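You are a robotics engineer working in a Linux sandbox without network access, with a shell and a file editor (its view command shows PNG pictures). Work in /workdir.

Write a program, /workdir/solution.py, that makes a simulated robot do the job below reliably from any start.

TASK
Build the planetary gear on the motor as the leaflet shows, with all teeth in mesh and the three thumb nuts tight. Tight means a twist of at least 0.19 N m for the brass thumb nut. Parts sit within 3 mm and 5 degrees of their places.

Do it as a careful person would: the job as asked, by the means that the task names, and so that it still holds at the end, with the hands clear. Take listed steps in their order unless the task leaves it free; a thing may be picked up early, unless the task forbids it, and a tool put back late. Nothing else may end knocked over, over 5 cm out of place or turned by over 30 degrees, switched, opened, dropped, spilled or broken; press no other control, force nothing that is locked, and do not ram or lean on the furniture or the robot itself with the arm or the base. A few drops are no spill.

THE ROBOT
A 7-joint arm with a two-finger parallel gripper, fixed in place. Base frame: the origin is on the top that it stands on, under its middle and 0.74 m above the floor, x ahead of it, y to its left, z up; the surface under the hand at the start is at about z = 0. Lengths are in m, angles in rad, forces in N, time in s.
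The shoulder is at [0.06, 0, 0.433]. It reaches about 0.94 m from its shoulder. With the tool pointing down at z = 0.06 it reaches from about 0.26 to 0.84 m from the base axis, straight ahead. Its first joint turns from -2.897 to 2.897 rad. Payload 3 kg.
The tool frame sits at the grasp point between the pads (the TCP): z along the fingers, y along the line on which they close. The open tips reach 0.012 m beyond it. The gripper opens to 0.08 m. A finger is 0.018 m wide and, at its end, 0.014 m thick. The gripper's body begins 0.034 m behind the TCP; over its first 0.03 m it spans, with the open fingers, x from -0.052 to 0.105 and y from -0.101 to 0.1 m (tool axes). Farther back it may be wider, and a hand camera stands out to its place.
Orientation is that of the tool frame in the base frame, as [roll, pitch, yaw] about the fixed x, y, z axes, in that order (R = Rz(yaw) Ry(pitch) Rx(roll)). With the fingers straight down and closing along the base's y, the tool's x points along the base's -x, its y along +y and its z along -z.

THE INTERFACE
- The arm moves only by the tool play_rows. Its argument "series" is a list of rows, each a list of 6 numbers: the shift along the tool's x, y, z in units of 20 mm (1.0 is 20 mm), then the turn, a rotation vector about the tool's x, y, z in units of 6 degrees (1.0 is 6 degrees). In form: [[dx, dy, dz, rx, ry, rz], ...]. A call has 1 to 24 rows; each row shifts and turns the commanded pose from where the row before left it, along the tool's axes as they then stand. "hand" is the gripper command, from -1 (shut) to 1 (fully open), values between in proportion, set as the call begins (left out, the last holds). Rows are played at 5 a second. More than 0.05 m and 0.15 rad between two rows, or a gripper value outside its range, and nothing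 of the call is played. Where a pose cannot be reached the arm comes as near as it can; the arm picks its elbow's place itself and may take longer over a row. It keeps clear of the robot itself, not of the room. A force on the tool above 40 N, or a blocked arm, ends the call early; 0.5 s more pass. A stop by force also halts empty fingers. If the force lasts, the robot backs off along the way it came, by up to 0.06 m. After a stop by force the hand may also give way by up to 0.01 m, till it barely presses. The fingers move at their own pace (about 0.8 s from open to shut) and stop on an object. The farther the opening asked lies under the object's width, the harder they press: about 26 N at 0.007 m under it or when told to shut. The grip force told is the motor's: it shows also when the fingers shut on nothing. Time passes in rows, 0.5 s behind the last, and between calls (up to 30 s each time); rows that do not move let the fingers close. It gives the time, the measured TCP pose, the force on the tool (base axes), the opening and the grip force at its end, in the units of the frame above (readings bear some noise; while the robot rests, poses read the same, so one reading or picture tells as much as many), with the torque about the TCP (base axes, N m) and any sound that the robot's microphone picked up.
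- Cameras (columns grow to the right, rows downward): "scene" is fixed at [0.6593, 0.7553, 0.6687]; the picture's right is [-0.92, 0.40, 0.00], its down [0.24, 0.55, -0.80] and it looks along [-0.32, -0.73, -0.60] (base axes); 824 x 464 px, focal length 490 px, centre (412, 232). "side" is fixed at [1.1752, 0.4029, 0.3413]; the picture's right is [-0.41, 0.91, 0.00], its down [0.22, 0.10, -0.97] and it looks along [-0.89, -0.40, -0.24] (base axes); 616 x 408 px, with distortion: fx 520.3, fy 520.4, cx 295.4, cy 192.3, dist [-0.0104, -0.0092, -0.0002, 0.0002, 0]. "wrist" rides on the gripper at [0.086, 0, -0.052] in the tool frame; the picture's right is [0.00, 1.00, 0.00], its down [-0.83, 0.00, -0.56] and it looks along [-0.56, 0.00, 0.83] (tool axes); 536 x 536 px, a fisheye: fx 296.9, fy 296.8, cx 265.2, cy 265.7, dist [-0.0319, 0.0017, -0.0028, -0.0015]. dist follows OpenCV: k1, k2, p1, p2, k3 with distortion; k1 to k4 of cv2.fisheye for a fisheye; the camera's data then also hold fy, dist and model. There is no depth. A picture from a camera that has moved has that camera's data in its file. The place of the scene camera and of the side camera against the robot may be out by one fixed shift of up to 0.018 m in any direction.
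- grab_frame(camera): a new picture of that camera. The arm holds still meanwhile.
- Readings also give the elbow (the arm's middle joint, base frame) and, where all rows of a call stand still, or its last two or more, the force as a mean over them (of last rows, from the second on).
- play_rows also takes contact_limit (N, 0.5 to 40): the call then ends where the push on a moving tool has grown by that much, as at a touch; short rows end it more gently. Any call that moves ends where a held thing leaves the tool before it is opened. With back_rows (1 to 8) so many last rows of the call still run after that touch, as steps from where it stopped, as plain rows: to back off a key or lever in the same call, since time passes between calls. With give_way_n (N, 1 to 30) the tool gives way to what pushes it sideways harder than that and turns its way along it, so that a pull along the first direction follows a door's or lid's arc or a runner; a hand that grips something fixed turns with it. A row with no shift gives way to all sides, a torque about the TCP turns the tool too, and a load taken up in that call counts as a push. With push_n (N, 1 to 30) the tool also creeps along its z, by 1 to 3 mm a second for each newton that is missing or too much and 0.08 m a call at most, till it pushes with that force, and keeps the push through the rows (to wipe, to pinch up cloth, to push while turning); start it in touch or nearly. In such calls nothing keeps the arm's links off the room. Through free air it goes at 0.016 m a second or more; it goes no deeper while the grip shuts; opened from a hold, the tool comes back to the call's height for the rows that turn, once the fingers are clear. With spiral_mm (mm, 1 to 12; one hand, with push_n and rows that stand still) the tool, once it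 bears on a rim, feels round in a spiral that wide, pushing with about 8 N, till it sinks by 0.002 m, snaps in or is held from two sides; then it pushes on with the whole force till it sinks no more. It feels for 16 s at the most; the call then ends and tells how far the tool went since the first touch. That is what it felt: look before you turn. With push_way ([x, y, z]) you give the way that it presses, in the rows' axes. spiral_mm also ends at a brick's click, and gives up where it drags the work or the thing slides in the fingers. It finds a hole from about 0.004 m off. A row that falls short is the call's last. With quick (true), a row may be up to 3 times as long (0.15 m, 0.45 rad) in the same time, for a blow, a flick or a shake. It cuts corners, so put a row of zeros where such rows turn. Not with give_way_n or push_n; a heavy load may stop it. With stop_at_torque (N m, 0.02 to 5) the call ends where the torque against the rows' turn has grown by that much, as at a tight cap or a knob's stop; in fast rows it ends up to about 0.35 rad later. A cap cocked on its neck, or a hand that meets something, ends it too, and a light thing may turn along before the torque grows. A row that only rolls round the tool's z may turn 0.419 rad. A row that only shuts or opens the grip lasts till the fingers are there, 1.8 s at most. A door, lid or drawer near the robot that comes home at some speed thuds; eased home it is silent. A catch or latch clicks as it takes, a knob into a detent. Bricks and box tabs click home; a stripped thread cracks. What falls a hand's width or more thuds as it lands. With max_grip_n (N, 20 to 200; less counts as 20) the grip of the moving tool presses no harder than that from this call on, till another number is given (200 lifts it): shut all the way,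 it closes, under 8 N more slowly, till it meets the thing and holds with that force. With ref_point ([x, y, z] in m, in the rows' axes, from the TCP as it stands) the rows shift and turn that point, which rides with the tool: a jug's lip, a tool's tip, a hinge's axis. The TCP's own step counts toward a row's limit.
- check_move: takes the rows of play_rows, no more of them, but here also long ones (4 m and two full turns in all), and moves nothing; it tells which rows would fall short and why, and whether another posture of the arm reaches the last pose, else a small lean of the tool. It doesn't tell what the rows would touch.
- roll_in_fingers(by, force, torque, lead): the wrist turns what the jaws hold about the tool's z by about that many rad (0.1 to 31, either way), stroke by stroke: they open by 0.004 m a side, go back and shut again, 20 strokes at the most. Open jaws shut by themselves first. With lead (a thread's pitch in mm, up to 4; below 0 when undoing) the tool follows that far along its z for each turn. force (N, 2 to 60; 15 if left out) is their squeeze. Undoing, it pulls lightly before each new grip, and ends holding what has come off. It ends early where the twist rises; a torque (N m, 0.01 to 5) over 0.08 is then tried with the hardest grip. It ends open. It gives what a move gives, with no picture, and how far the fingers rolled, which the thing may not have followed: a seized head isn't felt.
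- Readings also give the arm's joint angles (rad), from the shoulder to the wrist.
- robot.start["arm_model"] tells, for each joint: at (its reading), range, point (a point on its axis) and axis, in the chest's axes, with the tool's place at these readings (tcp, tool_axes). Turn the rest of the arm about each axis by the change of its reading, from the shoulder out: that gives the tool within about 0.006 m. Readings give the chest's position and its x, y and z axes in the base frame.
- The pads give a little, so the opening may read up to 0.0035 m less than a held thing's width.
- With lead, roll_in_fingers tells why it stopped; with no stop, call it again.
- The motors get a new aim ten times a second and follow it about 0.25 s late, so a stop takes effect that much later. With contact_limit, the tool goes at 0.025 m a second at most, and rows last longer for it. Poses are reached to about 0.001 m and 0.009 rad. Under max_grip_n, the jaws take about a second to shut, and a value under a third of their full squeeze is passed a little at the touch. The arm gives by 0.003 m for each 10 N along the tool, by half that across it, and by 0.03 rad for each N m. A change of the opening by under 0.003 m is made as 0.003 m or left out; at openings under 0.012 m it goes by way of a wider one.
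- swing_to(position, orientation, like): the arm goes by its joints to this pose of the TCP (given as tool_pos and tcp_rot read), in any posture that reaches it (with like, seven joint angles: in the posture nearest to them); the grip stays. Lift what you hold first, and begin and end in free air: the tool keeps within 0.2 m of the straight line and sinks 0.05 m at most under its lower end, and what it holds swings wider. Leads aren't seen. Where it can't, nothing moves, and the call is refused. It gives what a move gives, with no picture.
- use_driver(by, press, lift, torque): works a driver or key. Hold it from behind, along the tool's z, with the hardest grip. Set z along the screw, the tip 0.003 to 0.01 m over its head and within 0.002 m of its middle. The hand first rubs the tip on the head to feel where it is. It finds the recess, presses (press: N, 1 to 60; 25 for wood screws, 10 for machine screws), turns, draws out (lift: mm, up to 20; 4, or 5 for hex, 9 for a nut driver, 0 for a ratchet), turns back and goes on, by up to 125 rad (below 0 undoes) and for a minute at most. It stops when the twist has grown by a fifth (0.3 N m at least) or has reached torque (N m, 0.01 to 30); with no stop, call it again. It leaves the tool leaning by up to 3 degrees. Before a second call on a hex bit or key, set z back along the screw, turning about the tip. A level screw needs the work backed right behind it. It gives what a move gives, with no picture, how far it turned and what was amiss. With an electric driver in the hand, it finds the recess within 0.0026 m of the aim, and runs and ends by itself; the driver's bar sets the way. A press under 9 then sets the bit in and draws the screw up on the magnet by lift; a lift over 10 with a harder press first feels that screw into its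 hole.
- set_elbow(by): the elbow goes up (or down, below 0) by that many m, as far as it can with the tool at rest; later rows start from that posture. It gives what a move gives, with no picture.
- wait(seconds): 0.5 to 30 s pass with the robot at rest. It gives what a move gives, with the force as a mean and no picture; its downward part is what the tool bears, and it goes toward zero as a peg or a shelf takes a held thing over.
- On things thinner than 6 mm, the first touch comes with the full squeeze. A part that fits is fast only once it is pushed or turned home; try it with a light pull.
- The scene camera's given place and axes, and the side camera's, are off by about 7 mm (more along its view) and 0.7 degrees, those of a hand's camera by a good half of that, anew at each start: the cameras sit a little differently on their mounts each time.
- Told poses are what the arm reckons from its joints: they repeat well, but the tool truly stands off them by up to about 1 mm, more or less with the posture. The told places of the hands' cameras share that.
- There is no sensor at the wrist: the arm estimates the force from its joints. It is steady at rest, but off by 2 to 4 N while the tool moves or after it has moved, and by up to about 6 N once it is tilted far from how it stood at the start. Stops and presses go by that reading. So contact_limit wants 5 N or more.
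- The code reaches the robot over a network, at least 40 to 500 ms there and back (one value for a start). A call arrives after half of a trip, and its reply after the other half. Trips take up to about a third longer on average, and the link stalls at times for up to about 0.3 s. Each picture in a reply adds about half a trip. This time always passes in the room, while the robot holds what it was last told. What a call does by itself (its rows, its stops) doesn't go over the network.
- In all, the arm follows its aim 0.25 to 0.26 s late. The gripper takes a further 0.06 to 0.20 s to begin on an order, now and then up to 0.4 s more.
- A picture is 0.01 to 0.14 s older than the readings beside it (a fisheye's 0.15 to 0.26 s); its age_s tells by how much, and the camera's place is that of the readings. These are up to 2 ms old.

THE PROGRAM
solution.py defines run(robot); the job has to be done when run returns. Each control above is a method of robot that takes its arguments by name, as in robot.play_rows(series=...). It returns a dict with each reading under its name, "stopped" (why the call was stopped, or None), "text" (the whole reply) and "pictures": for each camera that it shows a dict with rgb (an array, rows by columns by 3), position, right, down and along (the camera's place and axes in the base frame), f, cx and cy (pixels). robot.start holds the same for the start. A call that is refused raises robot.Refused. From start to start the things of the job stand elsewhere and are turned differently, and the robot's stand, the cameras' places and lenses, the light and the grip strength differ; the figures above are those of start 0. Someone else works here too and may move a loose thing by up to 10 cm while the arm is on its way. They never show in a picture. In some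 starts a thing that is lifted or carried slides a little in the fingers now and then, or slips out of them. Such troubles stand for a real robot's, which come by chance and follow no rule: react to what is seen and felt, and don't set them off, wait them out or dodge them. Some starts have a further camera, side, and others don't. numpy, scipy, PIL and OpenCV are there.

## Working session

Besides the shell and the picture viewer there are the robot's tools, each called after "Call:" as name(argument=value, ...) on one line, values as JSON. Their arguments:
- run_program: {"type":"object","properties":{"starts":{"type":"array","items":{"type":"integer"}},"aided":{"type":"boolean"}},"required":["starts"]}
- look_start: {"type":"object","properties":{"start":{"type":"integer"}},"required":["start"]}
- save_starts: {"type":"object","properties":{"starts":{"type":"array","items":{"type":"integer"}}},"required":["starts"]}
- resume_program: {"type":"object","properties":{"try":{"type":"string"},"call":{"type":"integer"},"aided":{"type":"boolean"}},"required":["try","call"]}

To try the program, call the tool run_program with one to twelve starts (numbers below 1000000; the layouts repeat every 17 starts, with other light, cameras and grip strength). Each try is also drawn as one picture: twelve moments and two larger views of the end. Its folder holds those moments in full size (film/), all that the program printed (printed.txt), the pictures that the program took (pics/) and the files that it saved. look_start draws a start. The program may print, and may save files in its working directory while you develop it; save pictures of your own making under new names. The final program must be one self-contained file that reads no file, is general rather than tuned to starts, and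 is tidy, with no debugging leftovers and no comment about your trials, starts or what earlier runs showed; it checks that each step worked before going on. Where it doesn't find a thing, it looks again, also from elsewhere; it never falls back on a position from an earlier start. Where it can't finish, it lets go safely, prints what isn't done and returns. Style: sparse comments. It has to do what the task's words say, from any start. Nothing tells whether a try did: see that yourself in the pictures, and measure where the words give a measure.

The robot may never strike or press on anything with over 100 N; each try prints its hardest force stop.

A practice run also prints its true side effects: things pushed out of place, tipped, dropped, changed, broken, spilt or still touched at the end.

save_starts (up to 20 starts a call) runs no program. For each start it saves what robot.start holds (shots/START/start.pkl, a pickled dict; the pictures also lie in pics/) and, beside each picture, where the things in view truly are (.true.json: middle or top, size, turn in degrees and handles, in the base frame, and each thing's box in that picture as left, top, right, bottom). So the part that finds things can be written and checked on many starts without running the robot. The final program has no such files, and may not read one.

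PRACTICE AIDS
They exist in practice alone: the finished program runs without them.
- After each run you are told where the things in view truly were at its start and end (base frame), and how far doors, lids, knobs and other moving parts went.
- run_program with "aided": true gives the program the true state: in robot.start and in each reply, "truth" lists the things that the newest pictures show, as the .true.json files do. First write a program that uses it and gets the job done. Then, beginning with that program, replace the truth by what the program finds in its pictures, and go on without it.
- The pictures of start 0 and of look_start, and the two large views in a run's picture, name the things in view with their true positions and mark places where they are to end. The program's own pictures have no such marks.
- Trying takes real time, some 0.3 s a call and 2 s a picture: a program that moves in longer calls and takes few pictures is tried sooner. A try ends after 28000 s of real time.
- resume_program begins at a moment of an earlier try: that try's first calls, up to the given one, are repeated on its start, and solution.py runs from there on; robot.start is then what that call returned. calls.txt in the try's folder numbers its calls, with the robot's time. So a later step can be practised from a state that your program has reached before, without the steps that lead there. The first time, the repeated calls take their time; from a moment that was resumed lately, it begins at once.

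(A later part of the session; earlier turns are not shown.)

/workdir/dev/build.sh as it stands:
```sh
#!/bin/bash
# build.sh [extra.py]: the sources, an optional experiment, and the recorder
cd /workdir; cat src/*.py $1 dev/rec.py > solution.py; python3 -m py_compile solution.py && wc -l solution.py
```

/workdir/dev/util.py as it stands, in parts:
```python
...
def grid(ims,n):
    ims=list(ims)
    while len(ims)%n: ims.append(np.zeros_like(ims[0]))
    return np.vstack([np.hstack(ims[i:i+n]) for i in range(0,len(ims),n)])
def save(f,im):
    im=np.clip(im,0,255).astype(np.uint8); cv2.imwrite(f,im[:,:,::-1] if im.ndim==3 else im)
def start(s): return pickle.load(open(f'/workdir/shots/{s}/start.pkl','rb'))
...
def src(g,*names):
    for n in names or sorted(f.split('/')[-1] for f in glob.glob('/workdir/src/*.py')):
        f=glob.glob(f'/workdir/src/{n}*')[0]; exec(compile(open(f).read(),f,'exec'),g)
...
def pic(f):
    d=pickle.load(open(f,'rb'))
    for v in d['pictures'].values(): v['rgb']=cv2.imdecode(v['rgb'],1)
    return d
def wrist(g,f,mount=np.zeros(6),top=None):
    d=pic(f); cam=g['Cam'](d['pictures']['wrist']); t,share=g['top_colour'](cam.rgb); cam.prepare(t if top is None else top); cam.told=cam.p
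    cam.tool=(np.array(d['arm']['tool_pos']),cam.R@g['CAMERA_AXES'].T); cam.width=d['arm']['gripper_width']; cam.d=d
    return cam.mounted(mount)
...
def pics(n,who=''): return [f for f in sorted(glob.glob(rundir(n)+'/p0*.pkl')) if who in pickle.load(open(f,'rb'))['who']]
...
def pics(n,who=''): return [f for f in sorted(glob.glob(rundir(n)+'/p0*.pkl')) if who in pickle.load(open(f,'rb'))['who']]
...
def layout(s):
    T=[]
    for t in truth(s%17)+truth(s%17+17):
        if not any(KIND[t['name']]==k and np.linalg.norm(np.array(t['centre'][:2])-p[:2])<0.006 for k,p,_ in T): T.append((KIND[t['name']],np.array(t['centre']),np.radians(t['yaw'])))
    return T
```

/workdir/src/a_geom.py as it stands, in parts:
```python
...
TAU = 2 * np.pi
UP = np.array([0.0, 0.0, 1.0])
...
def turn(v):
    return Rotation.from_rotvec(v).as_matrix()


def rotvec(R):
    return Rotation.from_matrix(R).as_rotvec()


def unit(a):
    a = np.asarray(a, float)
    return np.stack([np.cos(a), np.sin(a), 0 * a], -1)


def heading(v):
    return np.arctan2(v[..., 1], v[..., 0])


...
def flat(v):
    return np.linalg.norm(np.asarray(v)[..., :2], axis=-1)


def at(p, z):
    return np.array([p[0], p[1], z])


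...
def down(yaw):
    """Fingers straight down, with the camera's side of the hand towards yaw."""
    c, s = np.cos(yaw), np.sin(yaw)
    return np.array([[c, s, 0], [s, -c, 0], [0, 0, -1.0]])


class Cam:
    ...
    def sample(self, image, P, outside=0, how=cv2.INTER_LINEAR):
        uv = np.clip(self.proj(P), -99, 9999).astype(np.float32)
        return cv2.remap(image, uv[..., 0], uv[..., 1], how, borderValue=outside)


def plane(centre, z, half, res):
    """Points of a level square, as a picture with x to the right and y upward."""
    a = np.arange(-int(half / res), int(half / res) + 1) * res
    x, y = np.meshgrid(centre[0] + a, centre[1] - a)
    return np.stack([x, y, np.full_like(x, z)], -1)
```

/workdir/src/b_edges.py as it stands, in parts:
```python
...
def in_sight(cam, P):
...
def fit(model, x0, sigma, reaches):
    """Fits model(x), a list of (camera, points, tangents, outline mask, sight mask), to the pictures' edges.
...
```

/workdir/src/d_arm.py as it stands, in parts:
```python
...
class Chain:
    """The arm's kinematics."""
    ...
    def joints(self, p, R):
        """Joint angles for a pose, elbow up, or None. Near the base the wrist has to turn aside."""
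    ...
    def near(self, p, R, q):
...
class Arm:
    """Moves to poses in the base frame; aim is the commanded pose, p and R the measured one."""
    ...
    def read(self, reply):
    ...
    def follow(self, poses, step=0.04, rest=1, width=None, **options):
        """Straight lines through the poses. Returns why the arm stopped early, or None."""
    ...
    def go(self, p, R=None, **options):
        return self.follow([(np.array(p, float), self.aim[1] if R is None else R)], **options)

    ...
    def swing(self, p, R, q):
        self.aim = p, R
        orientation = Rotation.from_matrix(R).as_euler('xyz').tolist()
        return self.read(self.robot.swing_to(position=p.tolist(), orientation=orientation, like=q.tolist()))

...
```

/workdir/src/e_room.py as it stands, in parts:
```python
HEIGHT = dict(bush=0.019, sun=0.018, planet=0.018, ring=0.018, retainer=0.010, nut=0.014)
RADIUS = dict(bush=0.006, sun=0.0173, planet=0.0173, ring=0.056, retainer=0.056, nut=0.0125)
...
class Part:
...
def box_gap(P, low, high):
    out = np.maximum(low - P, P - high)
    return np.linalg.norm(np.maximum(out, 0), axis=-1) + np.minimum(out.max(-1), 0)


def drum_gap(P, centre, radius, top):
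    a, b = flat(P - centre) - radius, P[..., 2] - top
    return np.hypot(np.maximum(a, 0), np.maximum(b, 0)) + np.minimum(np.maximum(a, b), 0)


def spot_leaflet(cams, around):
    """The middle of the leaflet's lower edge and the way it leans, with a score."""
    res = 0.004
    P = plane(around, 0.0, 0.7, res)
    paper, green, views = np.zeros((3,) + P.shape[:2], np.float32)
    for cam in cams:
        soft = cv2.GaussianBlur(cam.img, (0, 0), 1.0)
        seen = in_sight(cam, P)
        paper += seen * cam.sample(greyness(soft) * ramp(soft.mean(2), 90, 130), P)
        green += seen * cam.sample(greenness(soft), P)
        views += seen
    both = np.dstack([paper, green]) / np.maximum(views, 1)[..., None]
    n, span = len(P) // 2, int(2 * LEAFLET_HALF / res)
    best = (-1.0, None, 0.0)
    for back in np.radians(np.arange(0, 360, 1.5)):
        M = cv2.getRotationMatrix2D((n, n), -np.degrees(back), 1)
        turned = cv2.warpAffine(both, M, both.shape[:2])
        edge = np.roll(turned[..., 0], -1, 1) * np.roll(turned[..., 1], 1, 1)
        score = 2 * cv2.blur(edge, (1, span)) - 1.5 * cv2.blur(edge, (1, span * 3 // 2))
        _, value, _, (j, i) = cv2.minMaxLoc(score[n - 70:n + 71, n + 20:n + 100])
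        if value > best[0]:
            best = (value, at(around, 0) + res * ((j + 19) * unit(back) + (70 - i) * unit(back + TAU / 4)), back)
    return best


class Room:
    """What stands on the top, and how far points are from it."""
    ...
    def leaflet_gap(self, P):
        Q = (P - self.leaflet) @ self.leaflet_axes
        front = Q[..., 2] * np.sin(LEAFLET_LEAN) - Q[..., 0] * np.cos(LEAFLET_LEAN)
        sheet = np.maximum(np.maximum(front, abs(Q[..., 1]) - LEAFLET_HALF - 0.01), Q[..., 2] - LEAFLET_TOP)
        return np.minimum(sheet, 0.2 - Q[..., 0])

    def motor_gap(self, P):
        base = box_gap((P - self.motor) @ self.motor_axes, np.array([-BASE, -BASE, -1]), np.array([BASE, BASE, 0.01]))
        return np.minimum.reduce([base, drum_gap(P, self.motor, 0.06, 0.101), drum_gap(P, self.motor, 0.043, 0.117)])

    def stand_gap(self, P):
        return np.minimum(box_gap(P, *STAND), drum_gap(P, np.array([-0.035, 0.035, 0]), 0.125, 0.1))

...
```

```bash
cd /workdir; sed -i 's/(j + 19) \* unit(back)/(j + 18) * unit(back)/' src/e_room.py
cat > src/f_parts.py <<'E'


# Outlines of the parts in mm, anticlockwise. A tooth, an arm or the sun's flat lies along x.
def circle(r):
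    return r * unit(np.arange(96) * TAU / 96)[:, :2]


def star(half, n):
    z = np.array([(x, -y) for x, y in half] + half[::-1]) @ [1, 1j]
    z = np.outer(np.exp(1j * TAU * np.arange(n) / n), z).ravel()
    return np.c_[z.real, z.imag]


def traced(loop, step):
    """Points (m) and tangents along a closed outline, without its corners."""
    loop = np.vstack([loop, loop[:1]])
    s = np.r_[0, np.cumsum(flat(np.diff(loop, axis=0)))]
    u = np.linspace(0, s[-1], max(24, int(s[-1] / step)), endpoint=False)
    before, here, after = (np.c_[np.interp(v % s[-1], s, loop[:, 0]), np.interp(v % s[-1], s, loop[:, 1]), 0 * v]
                           for v in (u - 0.4, u, u + 0.4))
    smooth = flat(after - before) > 0.76
    return here[smooth] / 1000, (after - before)[smooth] / flat(after - before)[smooth, None]


GEAR = star([(11.6, 3.05), (11.85, 2.0), (13.7, 2.2), (15, 1.8), (16.3, 1.15), (17.25, 0.45)], 12)
LOOPS = dict(
    bush=[circle(5.9), circle(3.45)[::-1]],
    nut=[circle(12.35), circle(3.2)[::-1]],
    sun=[GEAR],
    planet=[GEAR, circle(6.2)[::-1]],
    ring=[circle(56), star([(42.6, 0.0), (42.7, 0.8), (45, 1.75), (46.7, 2.8), (47.9, 3.8)][::-1], 36)[::-1]],
    retainer=[star([(6.36, 11), (52, 11), (54.8, 9.8), (56, 7)], 3)]
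    + [circle(3.35)[::-1] + 30 * unit(a)[:2] for a in np.arange(3) * TAU / 3])
RIMS = {kind: [traced(loop, 0.7 if RADIUS[kind] < 0.03 else 1.2) for loop in loops] for kind, loops in LOOPS.items()}
SUN_BORE = traced(np.minimum(circle(4.05), [3.0, 9]), 0.5)
PERIOD = dict(bush=TAU / 24, nut=TAU / 24, sun=TAU / 12, planet=TAU / 12, ring=TAU / 36, retainer=TAU / 3)


def attitude(x):
    """A part's pose x is the middle of its top face, its yaw and its tilt about the base's x and y."""
    return turn([x[4], x[5], 0]) @ turn(x[3] * UP)


def part_edges(kind, cam, x, foot):
    A = attitude(x)
    P, T = (np.vstack(v) for v in zip(*RIMS[kind]))
    seen = np.ones(len(P), bool)
    if foot and kind not in ('sun', 'planet'):
        low, along = RIMS[kind][0]
        sight = cam.p - x[:3] - low @ A.T
        facing = (np.cross(along, UP) @ A.T * sight).sum(1) > 0.3 * np.linalg.norm(sight, axis=1)
        P, T, seen = np.vstack([P, low - HEIGHT[kind] * UP]), np.vstack([T, along]), np.r_[seen, facing]
    return cam, x[:3] + P @ A.T, T @ A.T, np.zeros(len(P), bool), seen


def edge_maps(cam, centre, z, half, res):
    """Edge strength on a level plane for eight directions of the edge."""
    P = plane(centre, z, half, res)
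    image = cv2.GaussianBlur(np.sqrt(cam.sample(cam.img, P)), (0, 0), 0.0003 / res)
    gx, gy = cv2.Sobel(image, -1, 1, 0), -cv2.Sobel(image, -1, 0, 1)
    across = np.array([np.linalg.norm(gy * np.cos(a) - gx * np.sin(a), axis=2) for a in np.arange(8) * TAU / 16])
    across = np.maximum(across - np.roll(across, 4, 0), 0) * in_sight(cam, P)
    return across / (across + 0.004 / res * 0.5)


def rim_scores(maps, P, T, yaw, res, shifts):
    A, n = turn(yaw * UP), maps.shape[1] // 2
    j, i = np.rint(P @ A.T / res).astype(int)[:, :2].T
    bins = np.rint(heading(T @ A.T) / (TAU / 16)).astype(int) % 8
    return sum(maps[b, n - y - shifts:n - y + shifts + 1, n + x - shifts:n + x + shifts + 1]
               for b, x, y in zip(bins, j, i)) / len(P)


def locate(kind, cam, guess, z, search=0.006):
    """The pose of a level part near a guess, and the share of its outline that shows."""
    res = 0.0003 if RADIUS[kind] < 0.03 else 0.0005
    shifts = int(search / res)
    maps = edge_maps(cam, guess, z, RADIUS[kind] + search + 0.003, res)
    P, T = (np.vstack(v) for v in zip(*RIMS[kind]))
    best = (-1.0, None)
    for yaw in [0.0] if kind in ('bush', 'nut') else np.arange(0, PERIOD[kind], 0.0007 / RADIUS[kind]):
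        _, value, _, (j, i) = cv2.minMaxLoc(rim_scores(maps, P, T, yaw, res, shifts))
        if value > best[0]:
            best = (value, [guess[0] + (j - shifts) * res, guess[1] - (i - shifts) * res, z, yaw, 0, 0])
    return fit_part(kind, [cam], best[1])


def fit_part(kind, cams, x, rise=1e-6, tilt=1e-6, reaches=(2.5, 1.5)):
    spin = 1e-6 if kind in ('bush', 'nut') else 0.05
    return fit(lambda x: [part_edges(kind, cam, x, tilt > 1e-3) for cam in cams], x,
               [0.002, 0.002, rise, spin, tilt, tilt], reaches)


def flat_side(cams, x):
    """The sun's yaw, turned by whole teeth so that the flat of its bore lies along x, and how clear the choice is."""
    res, yaws = 0.0001, x[3] + np.arange(12) * TAU / 12
    maps = [edge_maps(cam, x, x[2], 0.006, res) for cam in cams]
    scores = np.array([sum(rim_scores(m, *SUN_BORE, yaw, res, 2).max() for m in maps) for yaw in yaws])
    second, first = np.sort(scores)[-2:]
    return yaws[np.argmax(scores)], 1 - second / first
E
python3 - <<'E'
import numpy as np
s=open('/workdir/src/f_parts.py').read()
# the ring's outline: gaps lie half a pitch off x
s=s.replace("star([(42.6, 0.0), (42.7, 0.8), (45, 1.75), (46.7, 2.8), (47.9, 3.8)][::-1], 36)[::-1]","star([(47.75, 3.78), (46.63, 2.87), (45.01, 1.83), (42.79, 0.83)], 36)[::-1]")
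open('/workdir/src/f_parts.py','w').write(s)
for x,y in [(42.6,3.7),(42.7,2.9),(45,2.1),(46.7,1.2),(47.9,0.4)]:
    z=(x+1j*y)*np.exp(-1j*np.radians(5)); print(round(z.real,2),round(-z.imag,2))
E
cat > src/g_plan.py <<'E'


TIP = 0.0095
WALL = 0.0493
GRIP_WIDTH = dict(bush=0.012, sun=0.0346, planet=0.0336, ring=0.0139, retainer=0.022, nut=0.025)
GRIP_HEIGHT = dict(bush=0.019, sun=0.0203, planet=0.018, ring=0.0145, retainer=0.012, nut=0.013)
HOVER = (0.17, 0.24, 0.33)


def lattice(xs, ys, zs):
    return np.stack(np.meshgrid(xs, ys, zs), -1).reshape(-1, 3)


def hoops(radius, heights, n=20):
    return np.vstack([radius * unit(np.arange(n) * TAU / n) + z * UP for z in heights])


BODY = np.vstack([lattice(np.linspace(-0.052, 0.105, 12), np.linspace(-0.101, 0.101, 15), [-0.034]),
                  lattice([-0.052, 0.105], np.linspace(-0.101, 0.101, 11), [-0.05, -0.066, -0.085, -0.105]),
                  lattice(np.linspace(-0.052, 0.105, 8), [-0.101, 0.101], [-0.05, -0.066, -0.085, -0.105]),
                  hoops(0.085, (-0.125, -0.15)), hoops(0.06, (-0.18, -0.22, -0.26, -0.3), 12)])


def fingers(width):
    side = np.vstack([lattice([-0.009, 0, 0.009], width / 2 + np.array([0, 0.007, 0.014]), [TIP, 0.0]),
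                      lattice([-0.011, 0.011], width / 2 + np.array([0.005, 0.028]), [-0.012, -0.03])])
    return np.vstack([side, side * [1, -1, 1]])


def shell(kind):
    """Points on a part, from the middle of its top face."""
    rim = RIMS[kind][0][0]
    rim = rim[::len(rim) // 24]
    return np.vstack([rim, rim - HEIGHT[kind] * UP])


def part_gap(part, P):
    gap = drum_gap(P, part.p, RADIUS[part.kind], HEIGHT[part.kind])
    if part.kind == 'retainer' and part.yaw is not None:
        low, high = np.array([0, -0.011, -1]), np.array([0.056, 0.011, HEIGHT['retainer']])
        gap = np.min([box_gap((P - part.p) @ turn((part.yaw + k * TAU / 3) * UP), low, high) for k in range(3)], 0)
    return gap


def between(a, b, t):
    return a[0] + (b[0] - a[0]) * t, a[1] @ turn(rotvec(a[1].T @ b[1]) * t)


class Planner:
    """Finds ways and grips that keep the arm, the hand and its load clear of the room."""

    def __init__(self, chain, room):
        self.chain, self.room = chain, room

    def room_for(self, pose, width, load=None, skip=None):
        """The least gap beyond the safety margins; below 0 the pose is not clear."""
        (p, R), room = pose, self.room
        body, tips = p + BODY @ R.T, p + fingers(width) @ R.T
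        P = np.vstack([body, tips])
        gaps = [body[:, 2].min() - 0.004, tips[:, 2].min() - 0.001 + 0.05, room.motor_gap(P).min() - 0.004,
                room.leaflet_gap(P).min() - 0.008, room.stand_gap(P).min() - 0.008]
        low = P[P[:, 2] < 0.03]
        if load is not None:
            Q = p + load @ R.T
            gaps += [room.motor_gap(Q).min() - 0.002, room.leaflet_gap(Q).min(), room.stand_gap(Q).min()]
            low = np.vstack([low, Q[Q[:, 2] < 0.03]])
        if len(low):
            gaps += [part_gap(s, low).min() - 0.003 for s in room.parts if s is not skip and flat(s.p - p) < 0.25]
        return min(gaps)

    def arm_room(self, q):
        _, _, points, _ = self.chain.pose(q)
        P = points[4] + np.outer(np.linspace(0, 1, 6), points[3] - points[4])
        return self.room.leaflet_gap(P).min() - 0.085

    def line(self, a, b, q, *hand, **options):
        """The joints at the end of a clear straight line from a to b, or None."""
        n = int(max(np.linalg.norm(b[0] - a[0]) / 0.015, np.linalg.norm(rotvec(a[1].T @ b[1])) / 0.12)) + 1
        floor = min(0.0, self.room_for(a, *hand, **options) - 0.0005)
        poses = [between(a, b, k / n) for k in range(1, n + 1)]
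        if any(self.room_for(pose, *hand, **options) < floor for pose in poses):
            return None
        for pose in poses[(n - 1) % 3::3]:
            q = self.chain.near(*pose, q)
            if q is None or self.arm_room(q) < 0:
                return None
        return q

    def way_up(self, pose, q, height, *hand, **options):
        """A clear way from a pose to free air: its poses, and the joints at its end. None if there is none."""
        p, R = pose
        if p[2] > height - 0.012:
            return [pose], q
        outward = unit(heading(p - self.chain.shoulder))
        ways = [UP, -R[:, 2] / abs(R[2, 2]), UP + 0.6 * outward, UP + 1.2 * outward,
                UP - 0.5 * self.room.leaflet_axes[:, 0], UP - 0.5 * outward]
        for first in ways[:2] if R[2, 2] > -0.999 else ways[:1]:
            middle = p + first * max(0.045 - p[2], 0.0), R
            q1 = self.line(pose, middle, q, *hand, **options)
            for way in ways if q1 is not None else ():
                top = middle[0] + way * (height - middle[0][2]), R
                q2 = self.line(middle, top, q1, *hand, **options)
                if q2 is not None and self.room_for(top, *hand, **options) > 0.02:
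                    return [pose, middle, top], q2
        return None

    def swing_clear(self, q0, q1, *hand):
        for t in np.linspace(0, 1, 4 + int(abs(q1 - q0).max() / 0.2)):
            q = q0 + (q1 - q0) * t
            pose = self.chain.pose(q)[:2]
            if self.room_for(pose, *hand) < 0.018 or self.arm_room(q) < 0 or pose[0][2] < 0.14:
                return False
        return True

    def reach(self, pose, *hand, **options):
        """The joints for a clear pose that can be come at from free air, or None."""
        if self.room_for(pose, *hand, **options) < 0:
            return None
        q = self.chain.joints(*pose)
        if q is None or self.arm_room(q) < 0 or self.way_up(pose, q, HOVER[0], *hand, **options) is None:
            return None
        return q


class Grip:
    """A way to hold a part: the tool's yaw and lean and the TCP's place, all from the part's own axes."""

    def __init__(self, kind, yaw, lean, offset, final):
        self.kind, self.yaw, self.lean, self.final = kind, yaw, lean, final and lean == 0
        self.offset = at(offset, max(GRIP_HEIGHT[kind], 0.0025 + TIP * np.cos(lean) + 0.009 * abs(np.sin(lean))))
        self.R = down(yaw) @ turn([0, lean, 0])
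        self.offset[:2] -= 0.004 * self.R[:2, 2]

    def pose(self, p, yaw):
        A = turn(yaw * UP)
        return at(p, 0.0) + A @ self.offset, A @ self.R

    def load(self):
        return (shell(self.kind) + HEIGHT[self.kind] * UP - self.offset) @ self.R


def grips(kind, lean):
    if kind == 'ring':
        return [Grip(kind, a + s * TAU / 4, lean, WALL * unit(a), True) for a in np.arange(18) * TAU / 18 for s in (1, -1)]
    if kind == 'retainer':
        return [Grip(kind, a + s, lean, r * unit(a), r < 0.03)
                for r in (0.022, 0.045) for s in (np.pi, 0) for a in np.arange(3) * TAU / 3]
    if kind == 'sun':
        # Set off towards one pin, the fingers pass the bushes on the other two.
        return [Grip(kind, k * TAU / 12, lean, (1, 0, -1, 0)[k % 4] * 0.003 * unit(k * TAU / 12), k % 2 == 0)
                for k in range(12)]
    return [Grip(kind, a, lean, np.zeros(3), True) for a in np.arange(0.5, 24 if kind != 'planet' else 12) * PERIOD[kind]]
E
cd dev; cat > t.py <<'E'
from util import *
import time
src(globals())
M={0:(.406,.016),1:(.371,.266),2:(.37,.334),3:(.23,.407),4:(.438,.192),5:(.23,.408),6:(.37,.264),7:(.407,.3),8:(.406,.442),9:(.401,-.025),10:(.402,.274),11:(.434,.192),12:(.175,.451),13:(.088,.478),14:(.45,-.175),15:(.408,.232),16:(.398,.27)}
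ch=Chain(start(0))
for s in range(17):
    T=layout(s); L=[t for t in T if t[0]=='leaflet']
    if not L: L=[('leaflet',np.array({14:(.472,.151,0),2:(.13,.52,0)}[s]),np.radians({14:-2,2:45}[s]))]
    back=L[0][2]+TAU/4; room=Room(at(M[s],0),np.round(back/(TAU/8))*TAU/8,at(L[0][1],0)-0.0965*unit(back),back)
    room.parts=[Part(k,p,y+(k=='sun')*TAU/4) for k,p,y in T if k!='leaflet']
    pl=Planner(ch,room); out=[]; t=time.time()
    for part in room.parts:
        res=None
        for lean in (0,-.17,.17,-.33,.3,-.5,.45,-.62,-.75):
            ok=[]
            for g in grips(part.kind,lean):
                pose=g.pose(part.p,part.yaw); q=pl.reach(pose,GRIP_WIDTH[part.kind]+0.014,skip=part)
                if q is not None and pl.way_up(pose,q,0.17,GRIP_WIDTH[part.kind],g.load(),skip=part): ok.append((g,q))
                if len(ok)>=3: break
            if ok: res=(lean,len(ok),any(g.final for g,_ in ok),min(abs(q[4]) for _,q in ok).round(1)); break
        if res is None or res[0] or res[1]<3 or res[3]>0.2: out.append(f'{part.kind}{part.p[:2]}:{res}')
    print(s,*out,round(time.time()-t),sep='\n     ' if len(out)>9 else ' ')
E
python3 t.py 2>&1 | sed 's/np.float64//g'
```

```text
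42.76 0.03
42.79 0.83
45.01 1.83
46.63 2.87
47.75 3.78
0 bush[ 0.462 -0.101]:(0, 1, True, (0.0)) planet[0.504 0.095]:(0, 2, True, (0.0)) bush[ 0.235 -0.106]:(-0.17, 3, False, (0.0)) planet[0.17  0.067]:None nut[ 0.197 -0.169]:(-0.17, 3, False, (0.0)) 7
1 sun[0.748 0.392]:(-0.17, 3, False, (0.0)) retainer[ 0.249 -0.084]:(0, 1, False, (0.0)) bush[0.185 0.239]:None bush[0.199 0.364]:(-0.17, 1, False, (0.0)) nut[0.446 0.349]:(-0.17, 2, False, (0.0)) 5
2 sun[0.358 0.71 ]:None ring[0.191 0.268]:(0, 2, True, (0.0)) retainer[0.264 0.008]:(0, 2, False, (0.0)) bush[0.418 0.706]:(-0.17, 1, False, (0.2)) bush[0.359 0.579]:(-0.17, 1, False, (0.3)) planet[0.262 0.505]:None nut[0.636 0.569]:(-0.33, 1, False, (0.3)) 8
3 ring[0.095 0.267]:(-0.17, 1, False, (0.0)) retainer[0.217 0.097]:None planet[0.259 0.781]:(-0.33, 2, False, (0.0)) planet[0.432 0.72 ]:(-0.33, 1, False, (0.0)) bush[0.318 0.365]:None planet[0.551 0.637]:(-0.17, 1, False, (0.0)) 8
4 retainer[ 0.228 -0.044]:(-0.17, 2, False, (0.0)) planet[0.528 0.27 ]:(0, 1, True, (0.0)) bush[0.405 0.322]:(0, 1, True, (0.0)) planet[0.706 0.495]:(-0.33, 3, False, (0.1)) nut[0.319 0.259]:None 8
5 sun[0.312 0.484]:(-0.17, 1, False, (0.0)) retainer[0.059 0.299]:(0, 1, False, (0.5)) bush[0.198 0.57 ]:(0.17, 1, False, (0.1)) planet[0.426 0.706]:(-0.17, 3, False, (0.0)) 4
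6 sun[0.468 0.353]:(0, 2, True, (0.0)) planet[0.758 0.349]:(-0.17, 3, False, (0.0)) planet[0.485 0.209]:(0, 1, True, (0.0)) bush[0.369 0.436]:None nut[0.177 0.213]:None 7
7 retainer[0.278 0.019]:(0, 2, False, (0.0)) planet[0.26  0.276]:None planet[0.447 0.455]:(0, 1, True, (0.0)) bush[0.612 0.579]:(-0.17, 3, False, (0.0)) planet[0.715 0.431]:(-0.17, 3, False, (0.1)) nut[0.705 0.506]:(-0.33, 1, False, (0.2)) 9
8 bush[0.489 0.339]:None planet[0.189 0.132]:(-0.33, 1, False, (0.4)) bush[0.343 0.344]:(0, 1, True, (0.0)) nut[0.567 0.373]:None nut[0.506 0.382]:None 6
9 ring[0.307 0.119]:(0.17, 2, False, (0.0)) nut[0.486 0.126]:(0, 1, True, (0.0)) 5
10 planet[0.529 0.262]:(0, 2, True, (0.0)) nut[0.396 0.428]:None 5
11 bush[0.267 0.302]:(0, 1, True, (0.0)) planet[0.756 0.365]:(-0.17, 3, False, (0.0)) nut[0.445 0.487]:(0, 1, True, (0.0)) 6
12 sun[0.157 0.572]:(0, 1, False, (0.0)) planet[0.34  0.747]:(-0.17, 3, False, (0.0)) bush[0.054 0.483]:(0, 1, True, (0.0)) planet[0.027 0.576]:(-0.17, 1, False, (0.4)) nut[0.366 0.566]:(0, 3, True, (0.3)) nut[0.189 0.705]:(0, 3, True, (0.3)) 4
13 planet[0.04 0.37]:(0, 1, True, (0.0)) planet[0.106 0.636]:(0.17, 1, False, (0.2)) nut[0.252 0.758]:(-0.17, 3, False, (0.1)) 5
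14 sun[0.593 0.005]:(-0.17, 1, False, (0.5)) planet[ 0.354 -0.294]:(0, 2, True, (0.0)) nut[ 0.429 -0.004]:(0, 1, True, (0.0)) nut[ 0.872 -0.149]:(-0.33, 1, False, (0.0)) 7
15 ring[0.331 0.341]:(0, 2, True, (0.0)) retainer[0.268 0.005]:(0, 2, False, (0.0)) bush[0.759 0.404]:(-0.33, 3, False, (0.1)) 8
16 sun[0.859 0.259]:(0.45, 1, False, (0.1)) ring[0.221 0.202]:(0, 2, True, (0.0)) bush[0.732 0.407]:(-0.17, 3, False, (0.1)) nut[0.34  0.398]:(0, 1, True, (0.5)) 8
```

```bash
cd /workdir; cat > dev/e2.py <<'E'


def run(robot):
    arm = Arm(robot)
    cam = Cam(robot.start['pictures']['side'])
    p = np.array([0.72, 0.2, 0.26]); a = heading(cam.p - p)
    arm.go(at(arm.p, 0.4))
    for R in (down(a + TAU / 4), down(a + np.pi), down(a - TAU / 4), down(a - 0.05), down(a + np.pi) @ turn([0, -1.45, 0])):
        arm.swing(p, R, arm.chain.joints(p, R)); arm.follow([], rest=1)
        robot.grab_frame(camera='side')
    p = np.array([0.62, 0.12, 0.2]); R = down(a + np.pi)
    arm.swing(p, R, arm.chain.joints(p, R))
    arm.go(at(p, 0.02), width=0.0)
    for z in (0.014, 0.013, 0.012, 0.011, 0.010, 0.009, 0.008, 0.007, 0.006):
        arm.go(at(p, z), rest=2)
    arm.go(at(p, 0.02), width=0.03, rest=3)
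    for z in (0.014, 0.012, 0.011, 0.010, 0.009, 0.008, 0.007, 0.006):
        arm.go(at(p, z), rest=2)
    arm.go(at(p, 0.1))
E
dev/build.sh dev/e2.py
```

```text
871 solution.py
```

Call:
run_program(starts=[0], aided=true)

```text
start 0: the program crashed; ended at 20 s after 13 calls; force stops 0; side effects: none; picture: runs/010_start0/film.png
truly, at the start (base frame, m): sun gear middle [0.316, -0.211, 0.009], turned 52.0 degrees; ring gear middle [0.435, 0.219, 0.009], turned 69.0 degrees; retainer middle [0.554, 0.32, 0.005], turned 36.0 degrees; brass bush middle [0.462, -0.101, 0.01], turned 77.0 degrees; planet gear middle [0.504, 0.095, 0.009], turned -175.0 degrees; brass bush middle [0.346, -0.138, 0.01], turned 117.0 degrees; planet gear middle [0.023, -0.267, 0.009], turned 117.0 degrees; brass bush middle [0.235, -0.106, 0.01], turned -149.0 degrees; planet gear middle [0.17, 0.067, 0.009], turned -121.0 degrees; brass thumb nut middle [0.403, -0.137, 0.007], turned -133.0 degrees; brass thumb nut middle [0.197, -0.169, 0.007], turned -7.0 degrees; brass thumb nut middle [0.234, -0.307, 0.007], turned -136.0 degrees; leaflet middle [0.637, -0.213, 0.133], turned -131.0 degrees
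truly, at the end (base frame, m): sun gear middle [0.316, -0.211, 0.009], turned 52.0 degrees; ring gear middle [0.435, 0.219, 0.009], turned 69.0 degrees; retainer middle [0.554, 0.32, 0.005], turned 36.0 degrees; brass bush middle [0.462, -0.101, 0.01], turned 77.0 degrees; planet gear middle [0.504, 0.095, 0.009], turned -175.0 degrees; brass bush middle [0.346, -0.138, 0.01], turned 117.0 degrees; planet gear middle [0.023, -0.267, 0.009], turned 117.0 degrees; brass bush middle [0.235, -0.106, 0.01], turned -149.0 degrees; planet gear middle [0.17, 0.067, 0.009], turned -121.0 degrees; brass thumb nut middle [0.403, -0.137, 0.007], turned -133.0 degrees; brass thumb nut middle [0.197, -0.169, 0.007], turned -7.0 degrees; brass thumb nut middle [0.234, -0.307, 0.007], turned -136.0 degrees; insulating tape middle [1.032, 0.141, 0.01], turned -125.0 degrees
Traceback (most recent call last):
  File "solution.py", line 869, in run
    _main(REC)
    ~~~~~^^^^^
  File "solution.py", line 824, in run
    arm.swing(p, R, arm.chain.joints(p, R)); arm.follow([], rest=1)
    ~~~~~~~~~^^^^^^^^^^^^^^^^^^^^^^^^^^^^^^
  File "solution.py", line 411, in swing
    return self.read(self.robot.swing_to(position=p.tolist(), orientation=orientation, like=q.tolist()))
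                                                                                            ^^^^^^^^
AttributeError: 'NoneType' object has no attribute 'tolist'
```

```bash
cd /workdir/dev; tail -20 ../runs/010*/log.txt | cut -c1-130; cat > t2.py <<'E'
from util import *
src(globals())
ims=[]
for k,f in enumerate(pics(10)):
    d=pic(f); cam=Cam(d['pictures']['side']); p=np.array(d['arm']['tool_pos']); R=Rotation.from_euler('xyz',d['arm']['tcp_rot']).as_matrix()
    a=np.arange(-130,130,0.5)/1000; b=np.arange(-230,30,0.5)/1000
    if k==4: U,V=np.meshgrid(a,a); Q=np.stack([U,V,0*U-0.04],-1)
    else:
        U,V=np.meshgrid(a,b); Q=np.stack([U,0*U,V] if k in(0,2) else [0*U,U,V],-1)
    im=np.clip(cam.sample(cam.rgb,p+Q@R.T,how=cv2.INTER_CUBIC)*1.3,0,255).astype(np.uint8)
    for x in range(20,520,40):
        im[::6,x]=(255,0,0); cv2.putText(im,str(x//2-130),(x-10,515),0,0.3,(255,255,0))
        im[x,::6]=(255,0,0); cv2.putText(im,str(x//2-(130 if k==4 else 230)),(0,x),0,0.3,(255,255,0))
    ims.append(im); print((cam.p-p)@R)
save('a.png',grid(ims,3))
E
python3 t2.py
```

```text
1 t1.1 play_  n2 {} p[376.1, -271.6, 399.8] r[3.141, 0.0, 3.142] F[0.8, -0.5, -0.3] T[0.14, 0.03, -0.09] w0.0799 g0.1  
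2 t5.1 swing swing n0 {} p[720.2, 200.1, 260.3] r[-3.14, -0.002, 1.995] F[0.1, 0.4, -1.2] T[0.07, 0.05, -0.04] w0.0799 g0.0  
3 t6.1 play_  n1 {} p[720.2, 199.9, 260.2] r[-3.14, -0.002, 1.995] F[0.03, 0.44, -1.34] T[0.06, 0.04, -0.04] w0.0799 g0.2  
4 PIC 
5 t9.6 swing swing n0 {} p[720.4, 200.2, 260.2] r[3.141, -0.004, -2.725] F[1.0, 1.0, 0.8] T[0.01, 0.03, -0.04] w0.0799 g0.0  
6 t10.5 play_  n1 {} p[720.4, 200.3, 260.1] r[3.141, -0.004, -2.725] F[1.07, 0.89, 0.9] T[0.01, 0.03, -0.04] w0.0799 g0.1  
7 PIC 
8 t14.0 swing swing n0 {} p[720.3, 200.3, 259.6] r[3.14, -0.004, -1.152] F[0.4, 0.3, -0.2] T[0.08, 0.0, -0.09] w0.0799 g0.0  
9 t14.9 play_  n1 {} p[720.2, 200.2, 259.8] r[3.14, -0.004, -1.154] F[0.8, 0.17, -0.07] T[0.09, 0.0, -0.06] w0.0799 g0.0  
10 PIC 
11 t18.4 swing swing n0 {} p[719.6, 199.6, 260.1] r[-3.14, 0.0, 0.372] F[0.3, -0.6, -0.4] T[0.21, 0.07, -0.07] w0.0799 g0.0  
12 t19.3 play_  n1 {} p[719.6, 199.7, 260.0] r[-3.14, 0.0, 0.37] F[0.31, -0.67, -0.4] T[0.21, 0.07, -0.07] w0.0799 g0.1  
13 PIC 
[-0.0021  0.4981 -0.0819]
[-0.4976  0.0013 -0.0832]
[-0.0008 -0.498  -0.0823]
[ 0.4982 -0.0248 -0.0813]
```

View /workdir/dev/a.png

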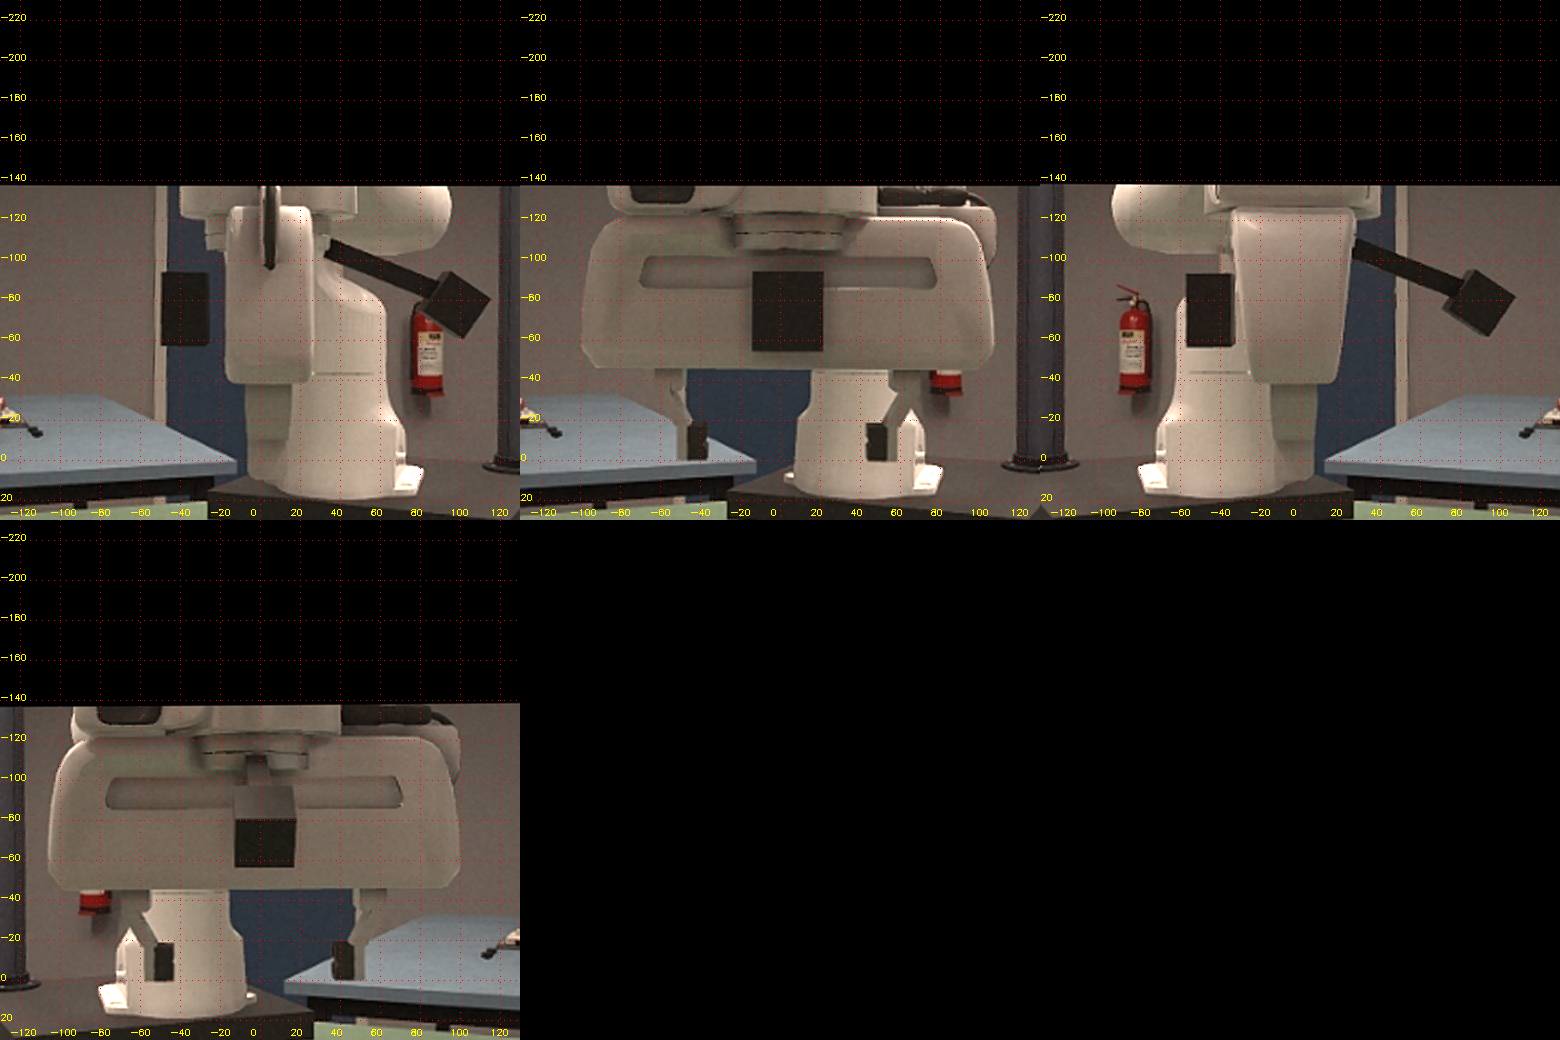

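```bash
cd /workdir; python3 - <<'E'
s=open('/workdir/src/g_plan.py').read()
old=s[s.index("BODY = np.vstack"):s.index("def fingers")]
new='''ACROSS = np.linspace(-0.103, 0.103, 21)
BODY = np.vstack([lattice([-0.022, 0, 0.022], ACROSS, [-0.035]), lattice([-0.025, 0.025], ACROSS, [-0.05]),
                  lattice([-0.028, 0.028], ACROSS, [-0.066]), lattice([-0.032, 0.032], ACROSS[::2], [-0.088, -0.11]),
                  lattice([-0.053, -0.04], [-0.018, 0, 0.018], [-0.046, -0.065, -0.085]),
                  lattice([0.08, 0.1], [-0.014, 0.014], [-0.05]), lattice([0.113], [-0.014, 0.014], [-0.068, -0.088]),
                  lattice([0.045, 0.065], [0], [-0.07]),
                  hoops(0.085, (-0.125, -0.15)), hoops(0.06, (-0.18, -0.22, -0.26, -0.3), 12)])


'''
s=s.replace(old,new)
open('/workdir/src/g_plan.py','w').write(s)
s=open('/workdir/dev/e2.py').read()
s=s[:s.index("    for R in (")]+s[s.index("    p = np.array([0.62"):]
open('/workdir/dev/e2.py','w').write(s)
E
dev/build.sh dev/e2.py; cd dev;  python3 t.py 2>&1 | sed 's/np.float64//g'
```

```text
871 solution.py
0 bush[ 0.235 -0.106]:(-0.17, 3, False, (0.0)) planet[0.17  0.067]:None nut[ 0.197 -0.169]:(-0.17, 3, False, (0.2)) 6
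1 sun[0.748 0.392]:(-0.17, 3, False, (0.0)) retainer[ 0.249 -0.084]:(0, 2, False, (0.0)) nut[0.446 0.349]:(-0.17, 3, False, (0.0)) 6
2 sun[0.358 0.71 ]:None retainer[0.264 0.008]:(0, 2, False, (0.0)) bush[0.418 0.706]:(-0.17, 3, False, (0.0)) bush[0.359 0.579]:(-0.17, 3, False, (0.3)) planet[0.262 0.505]:None nut[0.636 0.569]:(-0.33, 3, False, (0.1)) 8
3 ring[0.095 0.267]:(0, 1, True, (0.0)) retainer[0.217 0.097]:(-0.17, 2, False, (0.1)) planet[0.259 0.781]:(-0.33, 3, False, (0.0)) planet[0.432 0.72 ]:(-0.33, 3, False, (0.0)) bush[0.318 0.365]:(-0.5, 3, False, (0.0)) planet[0.551 0.637]:(-0.17, 1, False, (0.0)) 7
4 retainer[ 0.228 -0.044]:(-0.17, 2, False, (0.0)) planet[0.528 0.27 ]:(0, 2, True, (0.0)) planet[0.706 0.495]:(-0.33, 3, False, (0.1)) 7
5 sun[0.312 0.484]:(-0.17, 2, False, (0.0)) planet[0.426 0.706]:(-0.17, 3, False, (0.0)) 4
6 planet[0.758 0.349]:(-0.17, 3, False, (0.0)) nut[0.177 0.213]:None 5
7 retainer[0.278 0.019]:(0, 2, False, (0.0)) bush[0.612 0.579]:(-0.17, 3, False, (0.0)) planet[0.715 0.431]:(-0.17, 3, False, (0.1)) nut[0.705 0.506]:(-0.33, 3, False, (0.1)) 7
8 bush[0.489 0.339]:(0.17, 3, False, (0.3)) planet[0.189 0.132]:(-0.33, 1, False, (0.4)) bush[0.343 0.344]:(-0.17, 3, False, (0.0)) nut[0.506 0.382]:(-0.17, 1, False, (0.2)) 3
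9 5
10 3
11 planet[0.756 0.365]:(-0.17, 3, False, (0.0)) 5
12 sun[0.157 0.572]:(0, 1, False, (0.0)) planet[0.34  0.747]:(-0.17, 3, False, (0.0)) nut[0.366 0.566]:(0, 3, True, (0.3)) nut[0.189 0.705]:(0, 3, True, (0.3)) 4
13 planet[0.04 0.37]:(0, 2, True, (0.0)) nut[0.252 0.758]:(-0.17, 3, False, (0.1)) 6
14 sun[0.593 0.005]:(0, 2, True, (0.0)) nut[ 0.429 -0.004]:(0, 1, True, (0.0)) nut[ 0.872 -0.149]:(-0.33, 1, False, (0.0)) 6
15 retainer[0.268 0.005]:(0, 2, False, (0.0)) bush[0.759 0.404]:(-0.33, 3, False, (0.2)) 7
16 sun[0.859 0.259]:(-0.5, 2, False, (0.2)) bush[0.732 0.407]:(-0.17, 3, False, (0.1)) 7
```

Call:
run_program(starts=[0], aided=true)

```text
start 0: the program ran to its end; ended at 32 s after 22 calls; force stops 0; side effects: none; picture: runs/011_start0/film.png
truly, at the start (base frame, m): sun gear middle [0.316, -0.211, 0.009], turned 52.0 degrees; ring gear middle [0.435, 0.219, 0.009], turned 69.0 degrees; retainer middle [0.554, 0.32, 0.005], turned 36.0 degrees; brass bush middle [0.462, -0.101, 0.01], turned 77.0 degrees; planet gear middle [0.504, 0.095, 0.009], turned -175.0 degrees; brass bush middle [0.346, -0.138, 0.01], turned 117.0 degrees; planet gear middle [0.023, -0.267, 0.009], turned 117.0 degrees; brass bush middle [0.235, -0.106, 0.01], turned -149.0 degrees; planet gear middle [0.17, 0.067, 0.009], turned -121.0 degrees; brass thumb nut middle [0.403, -0.137, 0.007], turned -133.0 degrees; brass thumb nut middle [0.197, -0.169, 0.007], turned -7.0 degrees; brass thumb nut middle [0.234, -0.307, 0.007], turned -136.0 degrees; leaflet middle [0.637, -0.213, 0.133], turned -131.0 degrees
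truly, at the end (base frame, m): sun gear middle [0.316, -0.211, 0.009], turned 52.0 degrees; ring gear middle [0.435, 0.219, 0.009], turned 69.0 degrees; retainer middle [0.554, 0.32, 0.005], turned 36.0 degrees; brass bush middle [0.462, -0.101, 0.01], turned 77.0 degrees; planet gear middle [0.504, 0.095, 0.009], turned -175.0 degrees; brass bush middle [0.346, -0.138, 0.01], turned 117.0 degrees; planet gear middle [0.023, -0.267, 0.009], turned 117.0 degrees; brass bush middle [0.235, -0.106, 0.01], turned -149.0 degrees; planet gear middle [0.17, 0.067, 0.009], turned -121.0 degrees; brass thumb nut middle [0.403, -0.137, 0.007], turned -133.0 degrees; brass thumb nut middle [0.197, -0.169, 0.007], turned -7.0 degrees; brass thumb nut middle [0.234, -0.307, 0.007], turned -136.0 degrees; leaflet middle [0.637, -0.213, 0.133], turned -131.0 degrees; insulating tape middle [1.032, 0.141, 0.01], turned -125.0 degrees
```

```bash
cd /workdir/dev; tail -20 ../runs/011*/log.txt | cut -c1-130
```

```text
3 t5.6 play_  n6 {'hand': -1.0} p[619.7, 119.3, 20.1] r[-3.142, -0.003, -2.726] F[0.7, 1.2, -0.3] T[-0.05, 0.05, -0.01] w0.0 g20.2
4 t7.0 play_  n3 {} p[620.1, 120.4, 14.0] r[-3.142, -0.003, -2.725] F[0.46, -0.09, 1.29] T[-0.02, -0.11, 0.01] w0.0 g20.5  
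5 t8.3 play_  n3 {} p[620.3, 120.2, 12.9] r[-3.142, -0.003, -2.725] F[0.77, -0.27, 1.88] T[0.03, -0.01, -0.02] w0.0 g20.4  
6 t9.7 play_  n3 {} p[620.4, 120.5, 12.3] r[-3.142, -0.002, -2.725] F[0.36, -0.19, 2.06] T[0.02, -0.03, -0.02] w0.0 g20.6  
7 t11.0 play_  n3 {} p[620.4, 120.5, 12.3] r[-3.142, -0.002, -2.725] F[-0.29, -0.35, 3.74] T[0.03, -0.04, -0.03] w0.0 g20.4  
8 t12.5 play_  n3 {} p[620.3, 120.5, 12.3] r[-3.142, -0.002, -2.725] F[-1.57, -0.63, 6.26] T[0.04, -0.04, -0.03] w0.0 g20.7  
9 t13.8 play_  n3 {} p[620.3, 120.5, 12.3] r[-3.142, -0.002, -2.725] F[-2.8, -0.88, 8.73] T[0.04, -0.04, -0.01] w0.0 g19.9  
10 t15.2 play_  n3 {} p[620.3, 120.5, 12.3] r[3.141, 0.0, -2.724] F[-4.11, -1.14, 11.34] T[0.05, -0.05, -0.02] w0.0 g21.0  
11 t16.5 play_  n3 {} p[620.3, 120.5, 12.3] r[3.141, 0.0, -2.724] F[-5.23, -1.41, 13.76] T[0.05, -0.03, -0.02] w0.0 g20.7  
12 t17.9 play_  n3 {} p[620.3, 120.5, 12.3] r[3.141, 0.0, -2.724] F[-6.44, -1.62, 16.29] T[0.04, -0.01, -0.02] w0.0 g20.8  
13 t19.4 play_  n4 {'hand': -0.25} p[619.6, 120.3, 20.2] r[3.141, 0.0, -2.724] F[2.24, 0.46, -0.47] T[0.08, 0.13, -0.15] w0.0299 g
14 t20.8 play_  n3 {} p[620.2, 120.2, 13.7] r[3.141, 0.0, -2.724] F[0.41, 0.49, 1.2] T[-0.1, -0.01, -0.17] w0.0299 g0.1  
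15 t22.1 play_  n3 {} p[620.4, 120.0, 12.3] r[3.141, 0.0, -2.724] F[0.99, -0.02, 1.32] T[0.02, 0.21, -0.13] w0.0299 g0.1  
16 t23.5 play_  n3 {} p[620.4, 120.0, 12.3] r[3.141, 0.0, -2.724] F[0.04, -0.25, 3.83] T[0.02, 0.21, -0.11] w0.0299 g0.0  
17 t24.8 play_  n3 {} p[620.4, 120.0, 12.3] r[3.141, 0.0, -2.724] F[-1.17, -0.51, 6.38] T[0.02, 0.22, -0.13] w0.0299 g0.0  
18 t26.1 play_  n3 {} p[620.4, 120.0, 12.3] r[3.141, 0.0, -2.724] F[-2.29, -0.73, 8.83] T[0.01, 0.24, -0.13] w0.0299 g0.0  
19 t27.5 play_  n3 {} p[620.4, 120.0, 12.3] r[3.141, 0.0, -2.724] F[-3.52, -0.98, 11.37] T[0.0, 0.24, -0.12] w0.0299 g0.0  
20 t28.8 play_  n3 {} p[620.4, 120.0, 12.3] r[3.141, 0.0, -2.724] F[-4.67, -1.21, 13.81] T[0.01, 0.27, -0.12] w0.0299 g0.0  
21 t30.2 play_  n3 {} p[620.4, 120.0, 12.3] r[3.141, 0.0, -2.724] F[-5.87, -1.48, 16.35] T[0.0, 0.28, -0.12] w0.0299 g0.1  
22 t31.8 play_  n4 {} p[620.1, 120.5, 100.1] r[3.141, 0.0, -2.724] F[0.2, -0.6, 0.7] T[0.11, -0.01, -0.18] w0.0299 g0.1  
```

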